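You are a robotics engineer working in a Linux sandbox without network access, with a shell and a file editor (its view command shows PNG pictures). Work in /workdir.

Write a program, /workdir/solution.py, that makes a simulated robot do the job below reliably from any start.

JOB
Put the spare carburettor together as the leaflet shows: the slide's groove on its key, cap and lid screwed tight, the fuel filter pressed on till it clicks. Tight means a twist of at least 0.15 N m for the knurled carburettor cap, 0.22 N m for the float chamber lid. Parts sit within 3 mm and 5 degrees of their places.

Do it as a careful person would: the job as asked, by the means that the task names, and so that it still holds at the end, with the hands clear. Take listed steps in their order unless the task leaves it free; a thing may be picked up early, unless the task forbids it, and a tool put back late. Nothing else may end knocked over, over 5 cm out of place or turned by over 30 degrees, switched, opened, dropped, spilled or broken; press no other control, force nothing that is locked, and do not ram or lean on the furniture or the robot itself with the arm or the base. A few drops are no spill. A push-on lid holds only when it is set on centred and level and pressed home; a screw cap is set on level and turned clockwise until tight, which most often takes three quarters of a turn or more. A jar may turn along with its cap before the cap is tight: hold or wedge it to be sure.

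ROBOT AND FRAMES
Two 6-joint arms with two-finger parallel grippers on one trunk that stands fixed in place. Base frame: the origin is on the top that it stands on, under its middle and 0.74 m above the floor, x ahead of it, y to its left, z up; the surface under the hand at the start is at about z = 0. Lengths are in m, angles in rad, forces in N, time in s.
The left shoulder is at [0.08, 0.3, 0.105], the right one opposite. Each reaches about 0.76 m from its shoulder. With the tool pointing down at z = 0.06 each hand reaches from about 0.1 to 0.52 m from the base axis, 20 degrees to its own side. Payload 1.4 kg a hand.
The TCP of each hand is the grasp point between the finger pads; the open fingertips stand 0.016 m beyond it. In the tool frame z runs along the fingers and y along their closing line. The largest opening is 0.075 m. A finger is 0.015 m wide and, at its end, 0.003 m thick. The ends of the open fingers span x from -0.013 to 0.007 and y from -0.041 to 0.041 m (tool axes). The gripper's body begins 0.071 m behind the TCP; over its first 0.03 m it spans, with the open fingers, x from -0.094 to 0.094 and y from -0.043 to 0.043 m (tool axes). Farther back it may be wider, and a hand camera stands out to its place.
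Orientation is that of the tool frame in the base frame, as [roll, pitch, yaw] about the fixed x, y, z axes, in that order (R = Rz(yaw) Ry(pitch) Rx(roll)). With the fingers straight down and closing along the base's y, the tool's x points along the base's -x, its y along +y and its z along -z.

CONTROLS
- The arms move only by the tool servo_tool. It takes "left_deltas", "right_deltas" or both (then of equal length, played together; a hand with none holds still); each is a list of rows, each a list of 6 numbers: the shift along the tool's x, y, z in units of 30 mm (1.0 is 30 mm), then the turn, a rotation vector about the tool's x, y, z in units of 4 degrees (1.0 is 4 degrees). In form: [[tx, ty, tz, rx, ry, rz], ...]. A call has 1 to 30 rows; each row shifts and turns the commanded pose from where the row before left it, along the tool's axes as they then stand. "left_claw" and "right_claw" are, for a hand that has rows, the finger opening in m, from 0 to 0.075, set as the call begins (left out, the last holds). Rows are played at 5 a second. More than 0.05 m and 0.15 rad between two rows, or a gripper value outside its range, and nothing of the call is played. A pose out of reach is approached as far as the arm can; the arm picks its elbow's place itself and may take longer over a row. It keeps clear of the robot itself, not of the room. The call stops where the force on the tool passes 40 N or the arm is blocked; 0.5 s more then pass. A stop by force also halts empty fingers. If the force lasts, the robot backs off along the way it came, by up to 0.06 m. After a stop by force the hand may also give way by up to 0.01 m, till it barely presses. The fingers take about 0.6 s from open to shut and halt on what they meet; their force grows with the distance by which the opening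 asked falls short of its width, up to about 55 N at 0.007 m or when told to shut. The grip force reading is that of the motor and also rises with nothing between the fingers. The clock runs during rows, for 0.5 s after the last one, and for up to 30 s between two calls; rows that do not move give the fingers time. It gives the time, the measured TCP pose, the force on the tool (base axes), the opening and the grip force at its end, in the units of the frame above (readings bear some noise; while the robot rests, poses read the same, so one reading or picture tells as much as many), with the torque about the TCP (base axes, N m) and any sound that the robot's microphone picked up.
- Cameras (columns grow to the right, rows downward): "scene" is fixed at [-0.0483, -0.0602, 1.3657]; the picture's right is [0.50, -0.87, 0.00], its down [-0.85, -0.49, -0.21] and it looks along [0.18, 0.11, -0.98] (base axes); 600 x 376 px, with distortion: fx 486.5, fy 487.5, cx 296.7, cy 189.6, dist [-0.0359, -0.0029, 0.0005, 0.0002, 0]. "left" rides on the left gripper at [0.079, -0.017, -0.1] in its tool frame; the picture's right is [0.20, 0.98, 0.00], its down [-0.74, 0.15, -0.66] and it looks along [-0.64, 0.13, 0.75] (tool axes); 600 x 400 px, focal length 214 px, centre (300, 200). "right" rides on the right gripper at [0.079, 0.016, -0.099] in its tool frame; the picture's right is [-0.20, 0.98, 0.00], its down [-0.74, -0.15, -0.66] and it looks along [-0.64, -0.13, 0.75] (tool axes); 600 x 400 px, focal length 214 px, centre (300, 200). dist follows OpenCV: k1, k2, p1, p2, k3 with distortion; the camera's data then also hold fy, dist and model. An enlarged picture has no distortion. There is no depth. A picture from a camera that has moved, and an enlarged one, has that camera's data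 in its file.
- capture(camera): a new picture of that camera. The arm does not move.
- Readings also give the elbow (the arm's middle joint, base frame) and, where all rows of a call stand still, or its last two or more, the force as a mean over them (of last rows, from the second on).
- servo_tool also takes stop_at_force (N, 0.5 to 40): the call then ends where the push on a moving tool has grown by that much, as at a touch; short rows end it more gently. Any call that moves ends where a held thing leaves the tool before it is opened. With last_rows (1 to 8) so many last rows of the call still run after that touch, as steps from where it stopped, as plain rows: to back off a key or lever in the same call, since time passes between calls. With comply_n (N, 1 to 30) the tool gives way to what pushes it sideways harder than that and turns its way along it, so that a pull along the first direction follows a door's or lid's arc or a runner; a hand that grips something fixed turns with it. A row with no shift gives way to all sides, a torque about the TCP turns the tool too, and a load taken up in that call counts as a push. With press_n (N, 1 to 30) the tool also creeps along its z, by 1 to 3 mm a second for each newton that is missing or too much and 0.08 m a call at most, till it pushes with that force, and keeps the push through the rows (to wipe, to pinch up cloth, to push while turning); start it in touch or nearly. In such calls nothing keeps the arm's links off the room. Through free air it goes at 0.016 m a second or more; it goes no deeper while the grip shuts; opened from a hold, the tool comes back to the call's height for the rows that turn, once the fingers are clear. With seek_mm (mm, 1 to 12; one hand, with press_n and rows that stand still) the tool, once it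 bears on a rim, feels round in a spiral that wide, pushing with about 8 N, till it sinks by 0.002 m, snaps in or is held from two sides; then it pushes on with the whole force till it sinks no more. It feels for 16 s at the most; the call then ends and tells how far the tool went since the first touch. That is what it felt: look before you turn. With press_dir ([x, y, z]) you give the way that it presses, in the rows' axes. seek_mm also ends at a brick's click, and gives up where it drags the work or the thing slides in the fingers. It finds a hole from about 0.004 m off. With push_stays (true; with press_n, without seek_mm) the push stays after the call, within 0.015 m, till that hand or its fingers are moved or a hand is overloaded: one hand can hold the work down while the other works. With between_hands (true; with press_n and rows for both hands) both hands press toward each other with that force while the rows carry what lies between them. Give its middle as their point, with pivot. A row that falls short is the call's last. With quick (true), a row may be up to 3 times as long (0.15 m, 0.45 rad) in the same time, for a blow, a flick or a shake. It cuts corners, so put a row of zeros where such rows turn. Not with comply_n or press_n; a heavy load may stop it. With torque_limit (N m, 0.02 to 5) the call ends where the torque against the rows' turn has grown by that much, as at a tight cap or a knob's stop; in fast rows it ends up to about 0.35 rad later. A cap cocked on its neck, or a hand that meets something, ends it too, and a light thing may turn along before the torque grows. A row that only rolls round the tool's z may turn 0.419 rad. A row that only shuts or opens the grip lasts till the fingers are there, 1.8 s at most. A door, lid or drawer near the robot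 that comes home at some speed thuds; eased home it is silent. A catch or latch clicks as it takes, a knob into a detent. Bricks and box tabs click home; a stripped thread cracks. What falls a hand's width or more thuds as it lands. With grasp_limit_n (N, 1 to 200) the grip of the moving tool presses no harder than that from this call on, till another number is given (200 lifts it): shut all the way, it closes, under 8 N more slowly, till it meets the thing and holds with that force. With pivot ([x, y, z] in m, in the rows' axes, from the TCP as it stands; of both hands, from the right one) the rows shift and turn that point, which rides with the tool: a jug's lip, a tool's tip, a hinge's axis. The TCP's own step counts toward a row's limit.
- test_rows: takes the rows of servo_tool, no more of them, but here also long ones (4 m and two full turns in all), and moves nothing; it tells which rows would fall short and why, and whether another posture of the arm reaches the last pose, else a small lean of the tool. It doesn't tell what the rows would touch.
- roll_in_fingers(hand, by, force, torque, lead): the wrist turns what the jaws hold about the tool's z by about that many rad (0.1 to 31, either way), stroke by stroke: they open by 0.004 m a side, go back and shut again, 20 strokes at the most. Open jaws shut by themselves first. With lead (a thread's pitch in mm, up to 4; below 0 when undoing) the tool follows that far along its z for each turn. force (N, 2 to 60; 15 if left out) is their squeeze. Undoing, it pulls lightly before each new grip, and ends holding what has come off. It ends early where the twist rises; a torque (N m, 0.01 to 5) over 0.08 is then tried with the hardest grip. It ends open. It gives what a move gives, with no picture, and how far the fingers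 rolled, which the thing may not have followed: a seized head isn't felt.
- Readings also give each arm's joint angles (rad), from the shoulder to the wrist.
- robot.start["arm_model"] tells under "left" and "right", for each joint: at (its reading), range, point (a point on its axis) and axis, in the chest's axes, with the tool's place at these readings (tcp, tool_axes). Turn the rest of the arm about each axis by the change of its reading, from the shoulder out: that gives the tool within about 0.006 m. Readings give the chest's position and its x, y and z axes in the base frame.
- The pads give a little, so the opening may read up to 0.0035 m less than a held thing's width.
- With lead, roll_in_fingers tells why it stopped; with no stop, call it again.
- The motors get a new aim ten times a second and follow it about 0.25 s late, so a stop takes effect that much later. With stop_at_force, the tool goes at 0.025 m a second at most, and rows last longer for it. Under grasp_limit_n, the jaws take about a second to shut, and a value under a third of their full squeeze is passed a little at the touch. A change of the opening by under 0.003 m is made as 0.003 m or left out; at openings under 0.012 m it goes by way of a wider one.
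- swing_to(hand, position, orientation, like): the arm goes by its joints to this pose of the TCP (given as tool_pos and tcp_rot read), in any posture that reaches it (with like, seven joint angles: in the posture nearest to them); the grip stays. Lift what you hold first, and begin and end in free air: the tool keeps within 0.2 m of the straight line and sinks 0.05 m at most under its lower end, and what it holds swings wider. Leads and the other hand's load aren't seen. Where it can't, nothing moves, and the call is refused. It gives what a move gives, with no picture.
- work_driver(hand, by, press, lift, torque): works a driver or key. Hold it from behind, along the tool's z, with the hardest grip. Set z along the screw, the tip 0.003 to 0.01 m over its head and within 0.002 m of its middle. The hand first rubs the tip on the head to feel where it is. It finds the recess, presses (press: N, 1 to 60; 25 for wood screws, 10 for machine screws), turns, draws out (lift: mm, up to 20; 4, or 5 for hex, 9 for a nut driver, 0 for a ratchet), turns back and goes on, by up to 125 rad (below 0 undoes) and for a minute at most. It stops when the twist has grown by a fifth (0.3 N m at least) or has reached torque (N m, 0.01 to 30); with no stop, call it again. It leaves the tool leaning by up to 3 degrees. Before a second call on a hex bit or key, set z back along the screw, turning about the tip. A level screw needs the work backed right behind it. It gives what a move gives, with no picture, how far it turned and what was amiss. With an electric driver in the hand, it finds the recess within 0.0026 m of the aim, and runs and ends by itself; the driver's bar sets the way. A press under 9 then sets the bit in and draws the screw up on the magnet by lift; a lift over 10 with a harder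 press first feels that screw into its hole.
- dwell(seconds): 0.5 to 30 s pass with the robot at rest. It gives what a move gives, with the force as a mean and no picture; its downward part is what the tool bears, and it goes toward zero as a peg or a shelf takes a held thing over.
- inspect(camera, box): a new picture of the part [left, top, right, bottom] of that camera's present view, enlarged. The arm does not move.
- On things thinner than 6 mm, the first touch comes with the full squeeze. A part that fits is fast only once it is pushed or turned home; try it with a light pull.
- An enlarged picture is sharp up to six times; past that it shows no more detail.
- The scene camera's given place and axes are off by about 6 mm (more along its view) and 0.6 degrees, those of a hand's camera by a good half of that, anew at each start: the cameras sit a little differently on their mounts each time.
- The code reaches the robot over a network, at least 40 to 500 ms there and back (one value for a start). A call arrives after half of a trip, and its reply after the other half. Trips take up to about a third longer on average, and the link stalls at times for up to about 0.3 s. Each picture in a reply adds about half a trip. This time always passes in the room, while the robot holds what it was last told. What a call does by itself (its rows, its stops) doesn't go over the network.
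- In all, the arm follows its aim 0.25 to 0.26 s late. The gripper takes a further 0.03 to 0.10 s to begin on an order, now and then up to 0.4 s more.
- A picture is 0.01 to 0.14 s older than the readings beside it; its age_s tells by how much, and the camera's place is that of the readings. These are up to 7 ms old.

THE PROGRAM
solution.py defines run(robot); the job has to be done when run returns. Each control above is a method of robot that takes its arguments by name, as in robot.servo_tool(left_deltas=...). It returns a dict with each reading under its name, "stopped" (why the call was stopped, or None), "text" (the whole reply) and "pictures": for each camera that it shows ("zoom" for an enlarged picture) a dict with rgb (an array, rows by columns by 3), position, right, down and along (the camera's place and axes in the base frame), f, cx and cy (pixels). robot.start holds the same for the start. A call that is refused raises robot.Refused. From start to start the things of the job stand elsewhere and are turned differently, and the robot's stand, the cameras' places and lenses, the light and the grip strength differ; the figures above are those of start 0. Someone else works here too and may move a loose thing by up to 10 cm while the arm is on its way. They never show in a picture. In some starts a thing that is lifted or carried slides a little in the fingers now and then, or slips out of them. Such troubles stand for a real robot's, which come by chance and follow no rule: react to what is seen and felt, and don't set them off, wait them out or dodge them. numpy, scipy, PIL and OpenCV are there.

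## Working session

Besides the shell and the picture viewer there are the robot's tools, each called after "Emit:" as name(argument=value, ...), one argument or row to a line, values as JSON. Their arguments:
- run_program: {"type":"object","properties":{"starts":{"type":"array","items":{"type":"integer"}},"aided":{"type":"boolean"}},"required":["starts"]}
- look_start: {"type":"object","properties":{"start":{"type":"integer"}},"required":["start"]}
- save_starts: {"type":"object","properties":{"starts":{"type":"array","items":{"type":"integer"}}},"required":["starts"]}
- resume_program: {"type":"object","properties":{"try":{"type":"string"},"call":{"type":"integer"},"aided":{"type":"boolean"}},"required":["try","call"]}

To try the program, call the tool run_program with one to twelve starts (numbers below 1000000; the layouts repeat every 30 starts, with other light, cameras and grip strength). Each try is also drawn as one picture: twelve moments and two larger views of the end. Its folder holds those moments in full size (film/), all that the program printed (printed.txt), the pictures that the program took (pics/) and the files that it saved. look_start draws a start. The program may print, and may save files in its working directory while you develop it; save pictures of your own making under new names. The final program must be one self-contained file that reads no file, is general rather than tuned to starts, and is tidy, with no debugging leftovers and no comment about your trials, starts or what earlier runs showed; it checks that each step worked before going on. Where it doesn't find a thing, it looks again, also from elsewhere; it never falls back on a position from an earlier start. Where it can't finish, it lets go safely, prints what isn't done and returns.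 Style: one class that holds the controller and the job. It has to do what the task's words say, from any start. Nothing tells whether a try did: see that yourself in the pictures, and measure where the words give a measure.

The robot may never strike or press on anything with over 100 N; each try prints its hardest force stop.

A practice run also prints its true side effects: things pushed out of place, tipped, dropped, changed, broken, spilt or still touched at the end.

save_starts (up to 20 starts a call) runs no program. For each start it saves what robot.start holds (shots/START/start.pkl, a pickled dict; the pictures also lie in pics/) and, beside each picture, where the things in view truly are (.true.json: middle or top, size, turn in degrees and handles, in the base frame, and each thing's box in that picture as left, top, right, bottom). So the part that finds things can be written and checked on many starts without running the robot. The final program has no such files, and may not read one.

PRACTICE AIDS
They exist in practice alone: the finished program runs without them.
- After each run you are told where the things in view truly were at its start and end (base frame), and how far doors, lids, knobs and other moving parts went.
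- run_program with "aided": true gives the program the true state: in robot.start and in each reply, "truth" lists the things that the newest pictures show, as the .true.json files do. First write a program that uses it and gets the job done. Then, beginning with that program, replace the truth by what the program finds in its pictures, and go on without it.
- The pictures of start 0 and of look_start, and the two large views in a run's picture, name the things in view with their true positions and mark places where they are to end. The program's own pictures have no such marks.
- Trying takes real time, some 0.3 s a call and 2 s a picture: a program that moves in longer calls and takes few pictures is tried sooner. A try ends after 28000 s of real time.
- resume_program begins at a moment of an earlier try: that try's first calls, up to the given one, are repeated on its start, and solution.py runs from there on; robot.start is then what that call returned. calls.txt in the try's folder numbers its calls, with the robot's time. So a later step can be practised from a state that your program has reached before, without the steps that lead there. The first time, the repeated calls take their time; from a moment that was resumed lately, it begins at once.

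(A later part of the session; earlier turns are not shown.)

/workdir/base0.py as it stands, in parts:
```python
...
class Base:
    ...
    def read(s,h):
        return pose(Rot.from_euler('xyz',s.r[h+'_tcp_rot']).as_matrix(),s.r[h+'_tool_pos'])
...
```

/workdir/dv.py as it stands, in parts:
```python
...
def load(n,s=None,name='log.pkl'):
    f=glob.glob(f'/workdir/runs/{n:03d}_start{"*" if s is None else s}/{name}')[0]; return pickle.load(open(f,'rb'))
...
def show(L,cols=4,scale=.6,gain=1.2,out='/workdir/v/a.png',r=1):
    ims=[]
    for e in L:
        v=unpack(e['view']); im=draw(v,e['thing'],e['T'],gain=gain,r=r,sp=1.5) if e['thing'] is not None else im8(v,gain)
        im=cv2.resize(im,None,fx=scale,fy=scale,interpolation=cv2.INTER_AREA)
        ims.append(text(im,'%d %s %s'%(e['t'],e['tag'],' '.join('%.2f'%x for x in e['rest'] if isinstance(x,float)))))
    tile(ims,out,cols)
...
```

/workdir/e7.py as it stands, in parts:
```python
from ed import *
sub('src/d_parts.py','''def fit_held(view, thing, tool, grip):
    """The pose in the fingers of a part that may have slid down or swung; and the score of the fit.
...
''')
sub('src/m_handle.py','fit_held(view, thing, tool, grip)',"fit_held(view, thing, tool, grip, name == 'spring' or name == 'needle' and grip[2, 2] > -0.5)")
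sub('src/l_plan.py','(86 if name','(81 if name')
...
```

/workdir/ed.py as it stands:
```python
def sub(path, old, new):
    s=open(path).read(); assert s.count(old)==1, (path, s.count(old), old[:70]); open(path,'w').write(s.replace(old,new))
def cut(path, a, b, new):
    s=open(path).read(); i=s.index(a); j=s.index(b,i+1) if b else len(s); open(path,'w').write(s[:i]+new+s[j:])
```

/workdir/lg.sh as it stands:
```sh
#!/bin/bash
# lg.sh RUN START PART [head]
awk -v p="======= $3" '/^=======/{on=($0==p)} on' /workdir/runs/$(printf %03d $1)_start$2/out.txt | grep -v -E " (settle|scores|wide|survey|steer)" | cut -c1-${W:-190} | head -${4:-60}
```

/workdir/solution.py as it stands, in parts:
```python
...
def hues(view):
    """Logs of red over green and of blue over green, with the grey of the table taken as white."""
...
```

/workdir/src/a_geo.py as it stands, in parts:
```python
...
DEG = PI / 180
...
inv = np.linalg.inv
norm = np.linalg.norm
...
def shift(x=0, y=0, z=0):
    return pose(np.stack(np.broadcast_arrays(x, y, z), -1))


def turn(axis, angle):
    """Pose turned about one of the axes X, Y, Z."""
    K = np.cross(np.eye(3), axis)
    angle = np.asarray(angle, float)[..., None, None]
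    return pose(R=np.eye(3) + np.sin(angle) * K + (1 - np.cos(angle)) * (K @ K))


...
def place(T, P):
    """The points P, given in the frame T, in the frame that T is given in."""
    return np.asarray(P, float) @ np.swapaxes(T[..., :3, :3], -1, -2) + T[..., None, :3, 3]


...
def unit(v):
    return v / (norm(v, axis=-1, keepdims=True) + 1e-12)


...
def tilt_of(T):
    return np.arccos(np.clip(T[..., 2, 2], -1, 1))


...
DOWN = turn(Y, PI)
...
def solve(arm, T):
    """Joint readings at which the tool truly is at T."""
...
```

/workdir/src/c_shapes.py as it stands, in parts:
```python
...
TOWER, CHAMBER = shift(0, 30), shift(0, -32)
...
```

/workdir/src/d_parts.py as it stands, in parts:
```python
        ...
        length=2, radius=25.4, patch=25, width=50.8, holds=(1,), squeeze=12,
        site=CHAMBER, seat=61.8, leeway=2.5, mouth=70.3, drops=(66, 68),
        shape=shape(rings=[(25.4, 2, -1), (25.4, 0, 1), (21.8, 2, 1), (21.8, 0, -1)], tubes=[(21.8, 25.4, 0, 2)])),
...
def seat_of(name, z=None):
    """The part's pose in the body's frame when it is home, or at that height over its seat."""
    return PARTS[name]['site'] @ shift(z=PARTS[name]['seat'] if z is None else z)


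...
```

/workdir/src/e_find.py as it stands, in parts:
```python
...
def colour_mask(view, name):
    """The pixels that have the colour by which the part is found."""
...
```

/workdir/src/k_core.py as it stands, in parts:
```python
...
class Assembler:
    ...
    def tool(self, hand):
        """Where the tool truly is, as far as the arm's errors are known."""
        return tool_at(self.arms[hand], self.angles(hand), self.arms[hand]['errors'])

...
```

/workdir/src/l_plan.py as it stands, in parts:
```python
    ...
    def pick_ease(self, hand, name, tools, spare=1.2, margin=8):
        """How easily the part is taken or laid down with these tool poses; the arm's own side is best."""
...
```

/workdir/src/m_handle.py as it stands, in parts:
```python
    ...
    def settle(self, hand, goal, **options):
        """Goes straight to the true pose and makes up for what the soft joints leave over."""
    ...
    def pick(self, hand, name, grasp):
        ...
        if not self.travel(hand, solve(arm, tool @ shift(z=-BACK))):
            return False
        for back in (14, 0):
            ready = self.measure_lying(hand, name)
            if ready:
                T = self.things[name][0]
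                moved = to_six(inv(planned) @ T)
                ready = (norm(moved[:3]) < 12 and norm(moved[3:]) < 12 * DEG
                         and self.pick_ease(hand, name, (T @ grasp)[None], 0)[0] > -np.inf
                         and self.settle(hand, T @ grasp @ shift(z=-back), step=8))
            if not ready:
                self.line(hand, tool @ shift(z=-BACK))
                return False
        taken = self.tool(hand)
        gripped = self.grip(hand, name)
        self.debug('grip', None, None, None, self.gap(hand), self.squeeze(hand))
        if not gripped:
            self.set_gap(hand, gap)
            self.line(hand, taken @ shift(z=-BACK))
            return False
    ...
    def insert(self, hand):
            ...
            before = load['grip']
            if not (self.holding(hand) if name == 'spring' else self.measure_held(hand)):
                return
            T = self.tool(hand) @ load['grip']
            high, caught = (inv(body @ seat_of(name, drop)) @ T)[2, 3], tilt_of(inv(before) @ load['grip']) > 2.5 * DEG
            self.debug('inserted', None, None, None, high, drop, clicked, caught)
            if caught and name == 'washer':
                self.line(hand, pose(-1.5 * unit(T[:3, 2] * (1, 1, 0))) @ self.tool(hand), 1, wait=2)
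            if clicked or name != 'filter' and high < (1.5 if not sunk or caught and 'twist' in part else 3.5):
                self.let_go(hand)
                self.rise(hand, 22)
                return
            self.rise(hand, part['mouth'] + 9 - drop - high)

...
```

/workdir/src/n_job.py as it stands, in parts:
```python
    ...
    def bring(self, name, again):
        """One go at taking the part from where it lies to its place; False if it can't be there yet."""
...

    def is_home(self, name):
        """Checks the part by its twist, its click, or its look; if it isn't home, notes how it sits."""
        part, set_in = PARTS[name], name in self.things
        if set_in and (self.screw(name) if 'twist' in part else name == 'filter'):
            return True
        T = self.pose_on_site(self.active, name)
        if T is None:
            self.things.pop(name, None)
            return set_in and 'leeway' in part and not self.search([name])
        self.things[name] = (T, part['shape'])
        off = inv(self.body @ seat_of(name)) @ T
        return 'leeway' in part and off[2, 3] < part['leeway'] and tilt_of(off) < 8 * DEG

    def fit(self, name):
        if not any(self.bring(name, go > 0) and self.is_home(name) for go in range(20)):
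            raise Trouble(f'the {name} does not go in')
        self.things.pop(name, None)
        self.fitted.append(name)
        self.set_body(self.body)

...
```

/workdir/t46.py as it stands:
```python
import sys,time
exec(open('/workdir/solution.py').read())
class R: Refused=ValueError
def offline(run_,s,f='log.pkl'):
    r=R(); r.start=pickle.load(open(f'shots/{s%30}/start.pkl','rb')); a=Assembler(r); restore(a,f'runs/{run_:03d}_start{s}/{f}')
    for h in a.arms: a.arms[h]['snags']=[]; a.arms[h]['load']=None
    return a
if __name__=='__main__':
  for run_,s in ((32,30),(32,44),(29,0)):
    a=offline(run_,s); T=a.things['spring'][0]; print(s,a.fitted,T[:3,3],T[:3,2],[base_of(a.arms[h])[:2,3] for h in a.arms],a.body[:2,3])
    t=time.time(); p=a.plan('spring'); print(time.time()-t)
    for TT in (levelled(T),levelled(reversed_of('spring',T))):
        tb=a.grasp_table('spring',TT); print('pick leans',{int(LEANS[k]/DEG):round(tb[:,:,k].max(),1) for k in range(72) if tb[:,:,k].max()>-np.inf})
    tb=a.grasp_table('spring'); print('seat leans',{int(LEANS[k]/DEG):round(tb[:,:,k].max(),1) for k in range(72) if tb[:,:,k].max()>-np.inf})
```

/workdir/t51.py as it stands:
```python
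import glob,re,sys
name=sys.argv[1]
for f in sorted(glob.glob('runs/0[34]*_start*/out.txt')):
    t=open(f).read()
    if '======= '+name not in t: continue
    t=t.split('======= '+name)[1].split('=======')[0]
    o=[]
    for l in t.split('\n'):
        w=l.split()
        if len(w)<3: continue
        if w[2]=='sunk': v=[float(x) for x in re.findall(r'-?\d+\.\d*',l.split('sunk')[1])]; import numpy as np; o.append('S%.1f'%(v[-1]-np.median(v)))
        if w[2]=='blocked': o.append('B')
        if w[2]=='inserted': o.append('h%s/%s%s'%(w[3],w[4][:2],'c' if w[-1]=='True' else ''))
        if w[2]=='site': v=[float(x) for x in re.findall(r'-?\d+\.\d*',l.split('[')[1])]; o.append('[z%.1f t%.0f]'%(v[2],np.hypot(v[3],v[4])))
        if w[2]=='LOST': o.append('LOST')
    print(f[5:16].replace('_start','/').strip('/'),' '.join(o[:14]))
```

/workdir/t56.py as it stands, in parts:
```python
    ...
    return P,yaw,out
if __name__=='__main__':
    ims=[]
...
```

```bash
cd /workdir; python3 - <<'E'
from ed import *
sub('src/d_parts.py',"site=CHAMBER, seat=61.8, leeway=2.5, mouth=70.3, drops=(66, 68),","site=CHAMBER, seat=61.8, leeway=2.5, mouth=70.3, drops=(66, 67), slack=2,")
sub('src/m_handle.py',"(1.5 if not sunk or caught and 'twist' in part else 3.5):","(1.5 if not sunk or caught and 'twist' in part else part.get('slack', 3.5)):")
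sub('src/m_handle.py',"""                         and self.pick_ease(hand, name, (T @ grasp)[None], 0)[0] > -np.inf
                         and self.settle(hand, T @ grasp @ shift(z=-back), step=8))
            if not ready:
""","""                         and self.pick_ease(hand, name, (T @ grasp)[None], 0)[0] > -np.inf)
            if ready and not self.settle(hand, T @ grasp @ shift(z=-back), step=8):
                arm['snags'].append(solve(arm, tool))
                ready = False
            if not ready:
""")
sub('src/n_job.py',"""        if not any(self.bring(name, go > 0) and self.is_home(name) for go in range(20)):
            raise""","""        goes = (self.bring(name, go > 0) or self.lost_on_site(name) for go in range(20))
        if not any(there and self.is_home(name) for there in goes):
            raise""")
sub('src/n_job.py',"""    def is_home(self, name):""","""    def lost_on_site(self, name):
        return name not in self.things and norm((self.last_seen[name] - (self.body @ seat_of(name))[:3, 3])[:2]) < 50

    def is_home(self, name):""")
E
python3 t51.py spring | tail -42; cat > t52.py <<'E'
from t46 import *
D=pickle.load(open('runs/%03d_start%s/log.pkl'%(int(sys.argv[1]),sys.argv[2]),'rb'))
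for k,e in enumerate(D['log']):
    if e['tag']=='held spring':
        t=e['truth'].get('slide spring'); c=np.array(e['truth']['spare carburettor']['centre'])*[1000,1000,0]
        T=inv(e['body'])@e['T']; mid=place(T,[13*Z])[0]; tool=inv(e['body'])@e['tools']['left']
        print(k,int(e['t']),'est',mid,T[:3,2]*57,'true',np.array(t['centre'])*1000-c,t['tilt'],t['yaw'],'tool z',tool[:3,2],'%.2f'%e['rest'][0])
E
python3 t52.py 48 60 | head -50
```

```text
032/30 
032/32 S0.8 h9.99/78c B h19.15/78c S2.2 h8.55/78c B h12.77/78 B h13.96/78 B h10.15/78 B h9.58/78
032/33 S0.4 h-1.86/78 [z0.9 t2]
032/37 S0.1 h8.00/76c B h10.30/76 S-0.6 h-0.40/76c [z3.7 t2]
032/38 S0.1 h3.91/76c B h10.29/76 S-0.1 h-0.58/76 [z3.9 t2]
032/40 S0.8 h7.10/78c B h6.64/78 S-0.2 h0.60/78 [z2.1 t2]
032/43 S0.3 h1.65/78c [z2.4 t0]
032/44 
032/46 S-0.3 h9.23/76c B h13.68/76c B h17.86/76 B h15.93/76 B h7.51/76 B h16.57/76 B h17.09/76
032/47 B h10.79/76c S0.5 h9.65/76c B h18.24/76c B h11.99/76 B h3.21/76 B h11.82/76 B h5.26/76c
032/48 S0.4 h8.59/76c B h16.92/76c S0.6 h0.52/76c [z2.9 t3]
042/0 B h3.80/80 B h3.27/80 B h2.81/80 S0.6 h0.09/80 [z2.8 t2]
042/1 S0.2 h0.80/76 [z5.9 t2]
042/11 S-0.2 h-0.49/76 [z2.9 t2]
042/12 S0.3 h0.29/76 [z3.1 t1]
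042/13 S0.0 h0.43/80 [z3.1 t2]
042/15 S-0.6 h-1.09/78 [z4.2 t1]
042/16 S-0.1 h0.59/76 [z5.2 t2]
042/19 B h5.43/78 B h6.87/78 S-0.2 h0.42/78 [z3.0 t2]
042/2 B h7.73/78 B h8.53/78 S0.0 h0.08/78 [z2.9 t2]
042/4 S0.8 h1.14/78 [z2.8 t2]
042/6 B h7.48/76 B h8.27/76 S0.0 h0.10/76 [z4.9 t2]
042/9 B h6.67/76 B h6.08/76 S0.6 h0.27/76 [z0.1 t1]
048/60 B h9.22/78 B h10.56/78 B h12.84/78 B h12.74/78 B h7.39/78 B h8.45/78 B h17.36/78
048/61 S-0.8 h-1.15/76 [z2.2 t1]
048/62 S0.5 h0.25/76 [z4.0 t2]
048/63 B h4.41/78 B h4.42/78 S-0.6 h-0.67/78 [z3.8 t3]
048/65 S-0.3 h-0.86/76 [z3.9 t2]
048/67 S0.0 h-0.02/76 [z-0.2 t1]
048/68 S-0.2 h-0.57/76 [z5.9 t2]
048/69 S0.1 h0.01/78 [z4.2 t1]
048/72 S-0.3 h-0.70/76 [z2.7 t2]
048/73 S0.4 h1.09/76 [z2.1 t2]
048/74 B h5.55/78 B h4.75/78 S0.0 h1.71/78 [z5.2 t2]
24 447 est [106.13 146.24  50.16] [-10.04 -56.11   0.24] true [106. 145.  48.] 90 -11.0 tool z [ 0.   -0.01 -1.  ] 0.79
25 450 est [133.58  80.25  54.26] [-28.65 -49.27  -0.16] true [134.  81.  51.] 90 -32.0 tool z [ 0.01 -0.   -1.  ] 0.80
29 492 est [133.98  79.05  47.62] [29.82 48.58 -0.25] true [135.  79.  48.] 90 -31.0 tool z [-0.22 -0.37 -0.9 ] 0.84
31 504 est [ -0.25  32.31 117.48] [ 0.24 -0.35 57.  ] true [ -5.  30. 117.] 180 -158.0 tool z [ 0.9  -0.01 -0.43] 0.75
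33 508 est [  1.85  31.02 111.21] [-0.09 -0.1  57.  ] true [ -3.  29. 112.] 180 -157.0 tool z [ 0.91 -0.   -0.42] 0.80
35 524 est [ -0.73  31.66 110.54] [-0.2   0.09 57.  ] true [ -5.  30. 111.] 180 -157.0 tool z [ 0.91 -0.01 -0.42] 0.76
37 528 est [  0.5   29.78 112.28] [ 0.11  0.2  57.  ] true [ -4.  28. 113.] 180 -158.0 tool z [ 0.9  -0.01 -0.43] 0.76
39 542 est [  0.33  30.75 111.47] [-0.43  0.21 57.  ] true [ -5.  28. 112.] 179 -158.0 tool z [ 0.91 -0.01 -0.42] 0.76
41 547 est [  0.73  31.1  112.5 ] [ 0.43  0.08 57.  ] true [ -5.  29. 113.] 180 -158.0 tool z [ 0.9  -0.01 -0.43] 0.76
43 559 est [ -1.38  32.42 111.18] [-0.19 -0.07 57.  ] true [ -7.  31. 112.] 180 -158.0 tool z [ 0.91 -0.   -0.42] 0.77
45 563 est [  0.8   31.57 112.74] [ 0.1  0.3 57. ] true [ -5.  29. 113.] 180 -158.0 tool z [ 0.9  -0.01 -0.43] 0.75
47 575 est [ -1.02  32.68 109.73] [-0.57 -0.12 57.  ] true [ -7.  31. 110.] 179 -158.0 tool z [ 0.91 -0.01 -0.42] 0.75
49 579 est [ -2.06  27.95 112.88] [12.12  0.11 55.7 ] true [ -7.  26. 112.] 180 -159.0 tool z [ 0.9  -0.02 -0.43] 0.78
51 599 est [ -1.94  29.96 109.68] [ 0.07 -0.16 57.  ] true [ -6.  29. 108.] 168 -160.0 tool z [ 0.97 -0.04 -0.23] 0.82
53 603 est [  1.63  30.74 112.12] [ 0.32  0.17 57.  ] true [ -3.  29. 111.] 168 -159.0 tool z [ 0.97 -0.03 -0.23] 0.82
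55 620 est [  0.09  29.12 108.3 ] [-0.04  0.42 57.  ] true [ -5.  27. 107.] 168 -159.0 tool z [ 0.97 -0.03 -0.23] 0.73
57 623 est [ -1.72  30.99 113.04] [ 0.17 -0.37 57.  ] true [ -7.  29. 111.] 168 -159.0 tool z [ 0.97 -0.03 -0.23] 0.80
59 633 est [ -3.94  31.84 110.83] [-0.65 -0.16 57.  ] true [-10.  30. 109.] 167 -158.0 tool z [ 0.98 -0.01 -0.22] 0.79
61 637 est [  1.48  31.39 112.58] [-0.13  0.08 57.  ] true [ -6.  29. 110.] 168 -159.0 tool z [ 0.97 -0.03 -0.23] 0.78
63 650 est [  0.28  30.91 110.89] [-0.39  0.34 57.  ] true [ -8.  29. 108.] 167 -159.0 tool z [ 0.97 -0.02 -0.22] 0.77
65 654 est [ -1.84  29.29 112.85] [ 0.19  0.06 57.  ] true [-10.  28. 110.] 168 -159.0 tool z [ 0.97 -0.03 -0.23] 0.77
67 664 est [ -1.69  30.21 109.28] [-0.23  0.36 57.  ] true [-11.  28. 106.] 168 -160.0 tool z [ 0.97 -0.04 -0.23] 0.74
69 669 est [  1.74  30.06 112.5 ] [ 0.15  0.07 57.  ] true [ -9.  27. 109.] 168 -160.0 tool z [ 0.97 -0.04 -0.23] 0.76
71 679 est [  0.84  30.88 109.71] [-0.59  0.54 56.99] true [ -9.  29. 106.] 167 -159.0 tool z [ 0.98 -0.03 -0.22] 0.71
73 685 est [ -0.65  33.24 110.53] [-5.96  0.05 56.69] true [-12.  31. 108.] 168 -160.0 tool z [ 0.97 -0.04 -0.23] 0.75
75 698 est [ -0.37  28.   116.09] [ 0.14  0.12 57.  ] true [-12.  26. 113.] 174 -161.0 tool z [ 0.94 -0.05 -0.33] 0.74
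77 703 est [  0.09  31.32 111.88] [ 6.2  -0.48 56.66] true [-11.  29. 109.] 174 -161.0 tool z [ 0.94 -0.04 -0.34] 0.74
79 715 est [ -0.1   33.46 109.8 ] [-0.11  0.04 57.  ] true [-11.  32. 106.] 168 -160.0 tool z [ 0.97 -0.03 -0.23] 0.74
81 721 est [  1.04  31.48 110.3 ] [-5.89  0.62 56.69] true [-10.  29. 107.] 168 -161.0 tool z [ 0.97 -0.06 -0.23] 0.75
83 733 est [  0.29  32.3  108.12] [ 5.78  0.13 56.71] true [-12.  30. 107.] 174 -161.0 tool z [ 0.94 -0.04 -0.33] 0.77
85 740 est [ -0.19  31.35 113.57] [-0.13 -0.28 57.  ] true [-11.  29. 110.] 168 -161.0 tool z [ 0.97 -0.04 -0.23] 0.76
87 750 est [ -2.12  33.38 109.38] [-0.16  0.19 57.  ] true [-14.  31. 105.] 168 -160.0 tool z [ 0.97 -0.03 -0.23] 0.73
89 755 est [  0.36  32.23 111.94] [ 0.49  0.16 57.  ] true [-11.  30. 108.] 168 -161.0 tool z [ 0.97 -0.06 -0.24] 0.75
91 766 est [ -0.72  32.56 109.93] [-0.47  0.   57.  ] true [-12.  31. 106.] 168 -161.0 tool z [ 0.97 -0.05 -0.22] 0.73
93 772 est [  0.02  30.39 111.59] [-0.32 -0.02 57.  ] true [-11.  29. 107.] 168 -161.0 tool z [ 0.97 -0.06 -0.23] 0.75
95 782 est [ -0.96  31.76 110.1 ] [-0.26  0.28 57.  ] true [-12.  30. 105.] 168 -161.0 tool z [ 0.97 -0.05 -0.23] 0.74
97 787 est [  2.15  29.45 112.79] [ 0.09  0.13 57.  ] true [-10.  27. 108.] 171 -161.0 tool z [ 0.97 -0.05 -0.23] 0.73
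99 799 est [  1.    31.8  110.15] [-0.37  0.66 56.99] true [-11.  30. 106.] 170 -161.0 tool z [ 0.97 -0.05 -0.22] 0.73
101 804 est [ -2.5   29.9  112.37] [ 0.31  0.14 57.  ] true [-15.  28. 108.] 171 -162.0 tool z [ 0.97 -0.06 -0.24] 0.72
103 815 est [ -3.64  31.48 109.32] [-0.3   0.55 57.  ] true [-16.  30. 105.] 170 -161.0 tool z [ 0.97 -0.05 -0.23] 0.73
105 821 est [  0.24  30.93 109.89] [-0.02  0.14 57.  ] true [-11.  30. 108.] 171 -162.0 tool z [ 0.97 -0.06 -0.23] 0.77
107 831 est [ -0.53  32.44 112.  ] [-0.46  0.12 57.  ] true [-12.  31. 108.] 170 -161.0 tool z [ 0.97 -0.06 -0.22] 0.74
109 837 est [ -2.13  29.35 112.11] [ 5.78 -0.47 56.7 ] true [-13.  28. 108.] 170 -162.0 tool z [ 0.97 -0.06 -0.23] 0.73
110 851 est [135.06  82.83  56.63] [29.25 48.92  0.18] true [132.  77.  63.] 105 -69.0 tool z [-0.01 -0.14 -0.99] 0.75
114 891 est [130.7   75.04  48.47] [26.86 50.27  0.24] true [132.  76.  49.] 90 -28.0 tool z [-0.2  -0.37 -0.91] 0.84
116 903 est [  2.64  31.67 117.25] [ 0.3  -0.33 57.  ] true [ -2.  30. 116.] 179 -158.0 tool z [ 0.9   0.   -0.43] 0.76
118 907 est [  1.23  31.69 113.19] [-0.09 -0.1  57.  ] true [ -3.  30. 112.] 180 -157.0 tool z [ 0.91  0.02 -0.42] 0.78
120 922 est [ -1.47  31.58 110.73] [ 0.14  0.28 57.  ] true [ -6.  30. 110.] 180 -157.0 tool z [ 0.9   0.01 -0.43] 0.77
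122 926 est [  2.84  31.34 113.5 ] [ 0.33 -0.03 57.  ] true [ -2.  30. 113.] 180 -157.0 tool z [ 0.9   0.01 -0.43] 0.77
```

```bash
cd /workdir; W=130 ./lg.sh 48 60 spring 400 | grep "held\|body" | sed -n 3,26p;  python3 - <<'E'
from dv import *
L=load(48,60)['log']
show([L[i] for i in (29,31,35,51,67,95)],cols=3,scale=.7,r=.8)
E
```

```text
  492 #242 held spring 0.84 [-0.35 -0.02  0.74] [1.15 0.79 1.43] 9.90 54.80
  504 #245 body 0.54 [ 1.35  1.43 -0.42  0.01 -0.01  0.1 ]
  504 #246 held spring 0.75 [-0.17 -0.   -0.14] [-1.72  0.16  0.09] 9.90 55.00
  509 #250 body 0.56 [ 1.12  1.44 -0.31 -0.   -0.02  0.16]
  509 #251 held spring 0.80 [ 0.05 -0.01 -0.06] [1.05 0.01 0.73] 9.90 55.00
  524 #265 body 0.51 [-0.05  0.21 -0.24 -0.03 -0.02 -0.04]
  524 #266 held spring 0.76 [ 0.05 -0.01 -0.11] [-0.03 -0.    0.42] 9.90 55.10
  528 #270 body 0.51 [ 0.08  0.48 -0.53  0.   -0.02  0.09]
  528 #271 held spring 0.76 [-0.09 -0.02 -0.18] [-0.11  0.03  0.25] 9.90 55.20
  543 #284 body 0.56 [ 1.26  1.26 -0.26 -0.03 -0.02 -0.05]
  543 #285 held spring 0.76 [ 0.1  -0.01 -0.09] [-0.13 -0.03  0.29] 9.90 55.10
  547 #289 body 0.53 [ 1.14  1.32 -0.27 -0.   -0.01  0.04]
  547 #290 held spring 0.76 [-0.07 -0.01 -0.17] [-0.14 -0.    0.33] 9.90 55.00
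  559 #301 body 0.51 [ 0.6   0.62 -0.3  -0.02 -0.01  0.05]
  559 #302 held spring 0.77 [ 0.02 -0.01 -0.11] [-0.17  0.01  0.33] 9.90 55.20
  564 #306 body 0.54 [ 0.64  0.92 -0.15 -0.03 -0.02 -0.25]
  564 #307 held spring 0.75 [-0.01 -0.02 -0.12] [-0.2   0.    0.42] 9.90 54.70
  576 #318 body 0.56 [ 0.19  0.12 -0.43 -0.02 -0.03 -0.47]
  576 #319 held spring 0.75 [ 0.01 -0.01 -0.1 ] [-0.21  0.04  0.38] 9.90 54.20
  580 #323 body 0.56 [ 0.66  0.99 -0.33 -0.   -0.01 -0.12]
  580 #324 held spring 0.78 [-1.5  11.94 -1.09] [ 0.7  -0.29 -5.1 ] 9.90 55.30
  600 #339 body 0.45 [-0.18  0.45 -0.84  0.02  0.01 -0.1 ]
  600 #340 held spring 0.82 [ 0.36 -0.01 -0.01] [-0.41 -0.13  0.37] 9.90 55.20
  604 #344 body 0.49 [-0.11  0.48 -0.92  0.01  0.01  0.06]
```

View /workdir/v/a.png

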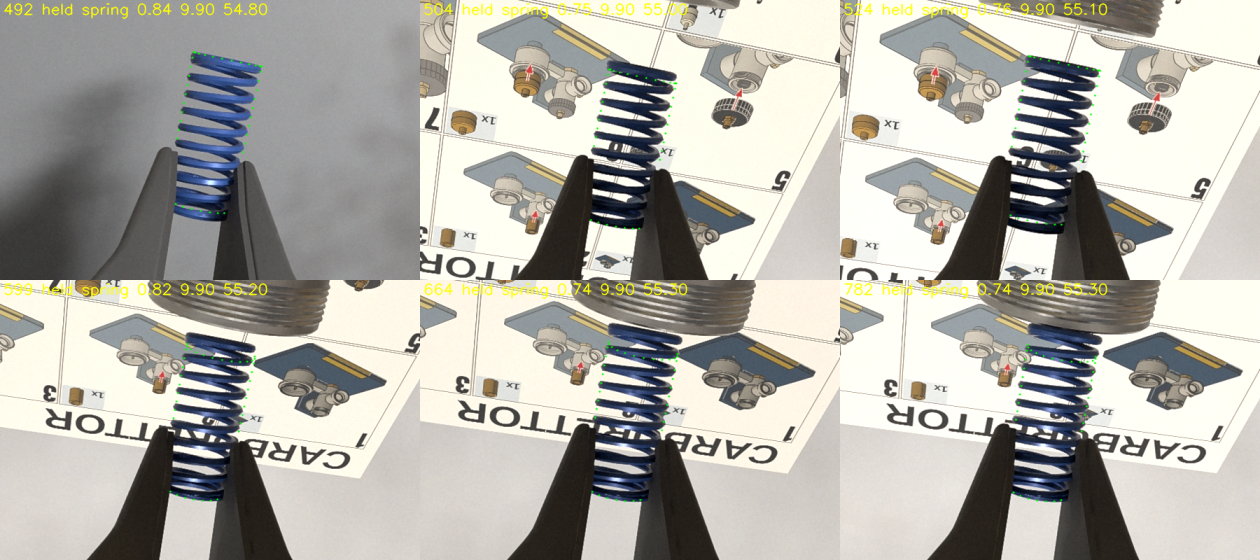

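```bash
cd /workdir; cat > t53.py <<'E'
from t46 import *
import glob
for f in sorted(glob.glob('runs/04[28]_start*/log.pkl')):
    D=pickle.load(open(f,'rb')); body=None; o=[]; first=None
    for k,e in enumerate(D['log']):
        if e['tag']=='body': body=e['T']@shift(z=-75)
        if e['tag']=='held spring':
            t=e['truth'].get('slide spring'); c=np.array(e['truth']['spare carburettor']['centre'])*[1000,1000,0]
            h=min(e['tools'],key=lambda h:norm((e['tools'][h]-e['T'])[:3,3])); tool=e['tools'][h]
            g=inv(tool)@e['T']
            if first is None: first=g
            if body is None or norm((inv(body)@e['T'])[:2,3]-(0,30))>15: continue
            yaw=(e['truth']['spare carburettor']['yaw']+90)*DEG
            true=turn(Z,-yaw)[:3,:3]@(np.array(t['centre'])*1000-c)
            ways=unit((inv(body)@tool)[:3,1]*(1,1,0)); ah=np.cross(ways,Z)
            d=place(inv(body)@e['T'],[13*Z])[0]-true; d0=place(inv(body)@tool@first,[13*Z])[0]-true
            o.append([d@ah,d@ways,d[2],d0@ah,d0@ways,d0[2],e['rest'][0],tilt_of(tool@DOWN)/DEG,tool[:3,2]@ah])
    if o: print(f[5:16],len(o),np.mean(o[:2],0))
E
python3 t53.py; grep -n "def spring_view" -A22 src/*.py; grep -n "def colour_mask\|def is_colour\|'spring'" src/e_find.py
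```

```text
042_start0/ 8 [-1.83  0.5   0.2   6.28  0.2  17.33  0.73 60.35  0.87]
042_start1/ 2 [-0.57 -0.63  1.36  0.52 -0.29 -0.76  0.73 12.29  0.21]
042_start11 2 [-1.1  -0.04  1.37 -0.98  0.    1.19  0.71  8.52  0.15]
042_start12 2 [-0.81 -0.56  1.6  -0.38 -0.26  0.34  0.69  8.02  0.14]
042_start13 2 [ 0.13 -0.21  1.13 -0.28 -0.09  2.3   0.72  9.95  0.17]
042_start15 2 [ 0.58  0.11  0.01  0.5   0.2   0.21  0.72 17.58  0.3 ]
042_start16 2 [0.67 0.12 0.29 0.7  0.06 0.28 0.64 3.27 0.06]
042_start19 6 [-0.76 -0.32  1.23 -0.65 -0.45  1.33  0.72 10.58  0.18]
042_start2/ 6 [-0.43 -0.19  2.48 -0.16  0.15  1.39  0.7   4.3   0.07]
042_start4/ 2 [-0.1  -0.35  0.66 -0.47 -0.29  1.74  0.73  3.62  0.06]
042_start6/ 6 [-0.06 -0.05  0.01  0.28 -0.03 -0.49  0.75 10.08  0.17]
042_start9/ 6 [ 0.98  0.05 -0.21  1.86  0.22 -1.77  0.69 13.52  0.23]
048_start60 44 [ 3.63  0.75  0.21  3.27 -0.18 18.43  0.78 64.79  0.9 ]
048_start61 2 [ 1.1   0.29 -0.73  1.47  0.41 -1.18  0.93  9.76  0.17]
048_start62 2 [-0.18  0.04  0.88  0.04  0.07  0.56  0.91  4.76  0.08]
048_start63 6 [ 0.66  0.06 -0.71  0.97  0.24 -1.11  0.89  5.2   0.09]
048_start65 2 [-0.15  0.09  0.05  0.18  0.04 -0.26  0.91  9.86  0.17]
048_start67 2 [-0.26 -0.16 -0.02  0.24 -0.22 -0.16  0.9  10.11  0.18]
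048_start68 2 [ 0.11  0.39 -0.36  0.57  0.44 -0.88  0.91  5.39  0.09]
048_start69 2 [ 0.34  0.1  -0.33  1.12  0.07 -0.71  0.9   9.85  0.17]
048_start72 2 [ 0.75  0.27 -1.26  1.38  0.51 -2.03  0.92  4.96  0.09]
048_start73 2 [-0.17  0.36 -0.36 -0.33  0.26  0.16  0.89 10.24 -0.18]
048_start74 6 [ 0.17 -0.02  0.18  0.38  0.03  0.02  0.93 10.03  0.17]
src/e_find.py:75:def spring_view(view, near):
src/e_find.py-76-    """The view with nothing in it but the outline of the spring, if that shows near the point."""
src/e_find.py-77-    size = view['f'] / norm(near - view['camera'][:3, 3])
src/e_find.py-78-    mask = cv2.morphologyEx(np.uint8(colour_mask(view, 'spring')), cv2.MORPH_CLOSE, np.ones((int(1.5 * size) | 1,) * 2))
src/e_find.py-79-    found = [p for p in patches(mask, 12 * size ** 2) if norm(p - project(view, near), axis=1).min() < 14 * size]
src/e_find.py-80-    return dict(mask_view(view, np.vstack(found) if found else [(0, 0)]), spring=True)
src/e_find.py-81-
src/e_find.py-82-
src/e_find.py-83-def outline_spots(view, shown, name):
src/e_find.py-84-    """Places where a patch that stands out from its ground has about the part's size, the likeliest first."""
src/e_find.py-85-    part = PARTS[name]
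src/e_find.py-86-    around = cv2.medianBlur(np.uint8(250 * view['soft']), 17 if name == 'needle' else 41) / 250
src/e_find.py-87-    contrast = norm(view['soft'] - around, axis=2) * shown
src/e_find.py-88-    boxes = [cv2.minAreaRect(np.float32(ground(view, pixels, 10)[:, :2]))
src/e_find.py-89-             for level in (0.1, 0.06, 0.04) for pixels in patches(contrast > level, 30)]
src/e_find.py-90-    misses = [norm(np.log((np.sort(size) + 0.1) / part['outline'])) for _, size, _ in boxes]
src/e_find.py-91-    return [np.r_[boxes[k][0], 10] for k in np.argsort(misses) if misses[k] < 0.5]
src/e_find.py-92-
src/e_find.py-93-
src/e_find.py-94-def colour_spots(view, shown, name):
src/e_find.py-95-    """Places where a patch of the part's colour shows, the largest patch first."""
src/e_find.py-96-    mask = cv2.morphologyEx(np.uint8(colour_mask(view, name) & shown), cv2.MORPH_CLOSE, np.ones((5, 5)))
src/e_find.py-97-    spots = []
60:def colour_mask(view, name):
63:    if name == 'spring':
78:    mask = cv2.morphologyEx(np.uint8(colour_mask(view, 'spring')), cv2.MORPH_CLOSE, np.ones((int(1.5 * size) | 1,) * 2))
139:    thing, leeway = part['shape'], BEDDED if name == 'spring' else (4, 4, 1, .1, .1, .3)
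145:    if name == 'spring':
```

```bash
cd /workdir; sed -n 56,74p src/e_find.py; grep -n "def load" -A12 dv.py; cat > t54.py <<'E'
from dv import *
import glob
exec(open('/workdir/solution.py').read())
L=load(48,60)['log']; ims=[]
for i in (29,31,35,51,67,95):
    e=L[i]; v=e['view']; rgb=v['rgb']
    red,blue=hues(v); m=colour_mask(v,'spring')
    b=blue-red
    ims.append(np.vstack([rgb[:, 150:450],np.repeat(m[:,150:450,None],3,2),np.repeat(np.clip(b[:,150:450,None],0,1),3,2)]))
o=np.hstack(ims); cv2.imwrite('v/a.png',cv2.resize((o[...,::-1]*255).astype(np.uint8),None,fx=.7,fy=.7,interpolation=cv2.INTER_AREA))
E
python3 t54.py
```

```text
    merit = (steps / np.maximum(looks, 1)).mean(1) / 0.3
    return poses[merit.argmax()].astype(float) if merit.max() > 0.35 else None


def colour_mask(view, name):
    """The pixels that have the colour by which the part is found."""
    red, blue = hues(view)
    if name == 'spring':
        return (blue + red / 2 > 0.17) & (blue - red > 0.4)
    if name == 'washer':
        return (red > 0.3) & (red + blue > 0.15)
    if name == 'filter':
        light = np.log(view['rgb'][..., 2] + 0.03)
        small = np.uint8(60 * (cv2.resize(light, None, fx=0.25, fy=0.25, interpolation=cv2.INTER_AREA) + 3.6))
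        around = cv2.resize(cv2.medianBlur(small, 21), light.shape[::-1]) / 60 - 3.6
        return (light - around > 0.25) & (np.abs(red) + np.abs(blue) < 0.3)
    return (blue < -0.55) & (red + blue < -0.3)


5:def load(n,s=None,name='log.pkl'):
6-    f=glob.glob(f'/workdir/runs/{n:03d}_start{"*" if s is None else s}/{name}')[0]; return pickle.load(open(f,'rb'))
7-def cam_of(p): return from_six(to_six(pose(1000*np.array(p['position']),np.array([p['right'],p['down'],p['along']]).T)))
8-def read_of(r,h): return pose(1000*np.array(r[h+'_tool_pos']),Rotation.from_euler('xyz',r[h+'_tcp_rot']).as_matrix())
9-def tile(ims,out='/workdir/v/a.png',cols=3,scale=1):
10-    ims=[(np.clip(i,0,1)*255).astype(np.uint8) if i.dtype!=np.uint8 else i for i in ims]
11-    ims=[np.dstack([i]*3) if i.ndim==2 else i for i in ims]
12-    if scale!=1: ims=[cv2.resize(i,None,fx=scale,fy=scale,interpolation=cv2.INTER_AREA if scale<1 else cv2.INTER_CUBIC) for i in ims]
13-    h=max(i.shape[0] for i in ims);w=max(i.shape[1] for i in ims);rows=-(-len(ims)//cols)
14-    M=np.zeros((h*rows,w*cols,3),np.uint8)
15-    for k,i in enumerate(ims): M[k//cols*h:k//cols*h+i.shape[0],k%cols*w:k%cols*w+i.shape[1]]=i
16-    cv2.imwrite(out,M[:,:,::-1])
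17-def im8(view,gain=1): return (np.clip(view['rgb']*gain,0,1)*255).astype(np.uint8)Traceback (most recent call last):
  File "/workdir/t54.py", line 6, in <module>
    e=L[i]; v=e['view']; rgb=v['rgb']
                             ~^^^^^^^
KeyError: 'rgb'
```

View /workdir/v/a.png

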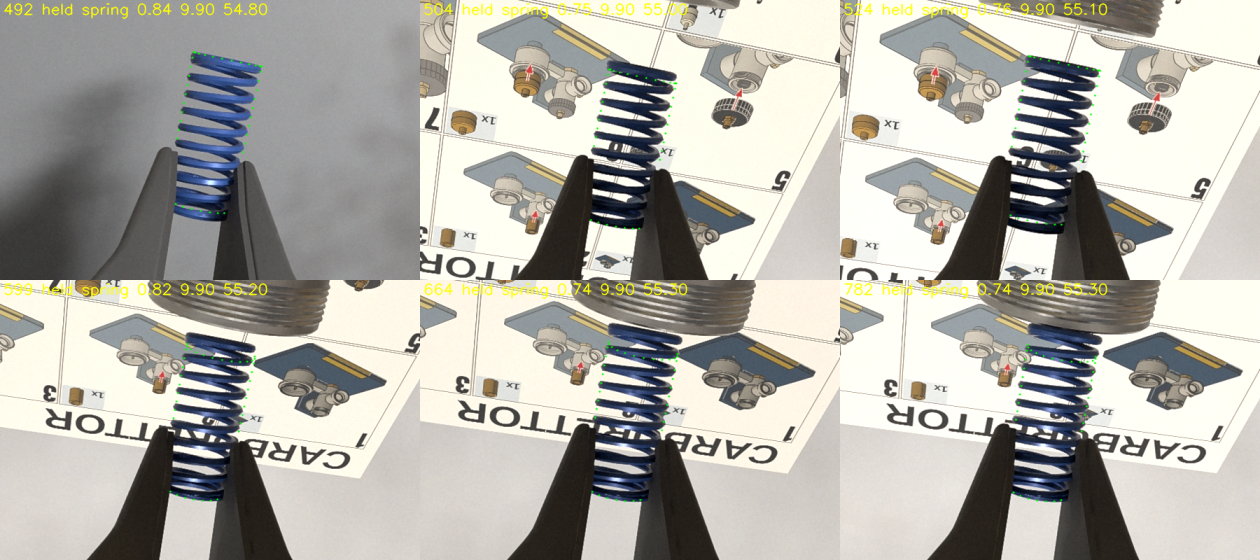

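```bash
cd /workdir; grep -n "^def " dv.py | head -20; grep -n "def make_view" -A10 src/b_vis.py; cat > t54.py <<'E'
from dv import *
import glob
exec(open('/workdir/solution.py').read())
def unp(v):
    rgb=cv2.imdecode(v['jpg'],1).astype(np.float32)/255
    return dict(v,rgb=rgb)
if __name__=='__main__':
  L=load(48,60)['log']; ims=[]
  for i in (29,31,35,51,67,95):
    e=L[i]; v=unp(e['view']); rgb=v['rgb']
    red,blue=hues(v); m=colour_mask(v,'spring')
    b=blue-red
    ims.append(np.vstack([rgb[:, 150:450],np.repeat(m[:,150:450,None],3,2),np.repeat(np.clip(b[:,150:450,None],0,1),3,2)]))
  o=np.hstack(ims); cv2.imwrite('v/a.png',cv2.resize((o[...,::-1]*255).astype(np.uint8),None,fx=.7,fy=.7,interpolation=cv2.INTER_AREA))
E
python3 t54.py
```

```text
5:def load(n,s=None,name='log.pkl'):
7:def cam_of(p): return from_six(to_six(pose(1000*np.array(p['position']),np.array([p['right'],p['down'],p['along']]).T)))
8:def read_of(r,h): return pose(1000*np.array(r[h+'_tool_pos']),Rotation.from_euler('xyz',r[h+'_tcp_rot']).as_matrix())
9:def tile(ims,out='/workdir/v/a.png',cols=3,scale=1):
17:def im8(view,gain=1): return (np.clip(view['rgb']*gain,0,1)*255).astype(np.uint8)
18:def dots(im,uv,col=(0,255,0),r=0):
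25:def draw(view,thing,T,im=None,col=(0,255,0),sp=1.0,r=0,gain=1):
27:def text(im,s,y=14): cv2.putText(im,s,(3,y),0,0.5,(255,255,0),1,cv2.LINE_AA); return im
28:def bundle(g,free,obs,poses,sigmas,leeway=(20,20,20,.3,.3,.3),sp=1.0,gl=3.0,verbose=True):
56:def unpack(v):
58:def show(L,cols=4,scale=.6,gain=1.2,out='/workdir/v/a.png',r=1):
66:def true_at(e,name):
69:def closeups(name,run=12):
86:def make_view(picture, camera, cover):
87-    """A picture with its camera's pose and the shape of whatever stands before the lens."""
88-    rgb = picture['rgb'].astype(np.float32) / 255
89-    return dict(rgb=rgb, soft=cv2.GaussianBlur(np.sqrt(rgb + 0.01), (0, 0), 0.8), camera=camera,
90-                f=picture['f'], centre=np.array([picture['cx'], picture['cy']]) - 0.5, cover=cover)
91-
92-
93-def project(view, P):
94-    Q = (P - view['camera'][:3, 3]) @ view['camera'][:3, :3]
95-    return Q[..., :2] / np.maximum(Q[..., 2:], 1) * view['f'] + view['centre']
96-
```

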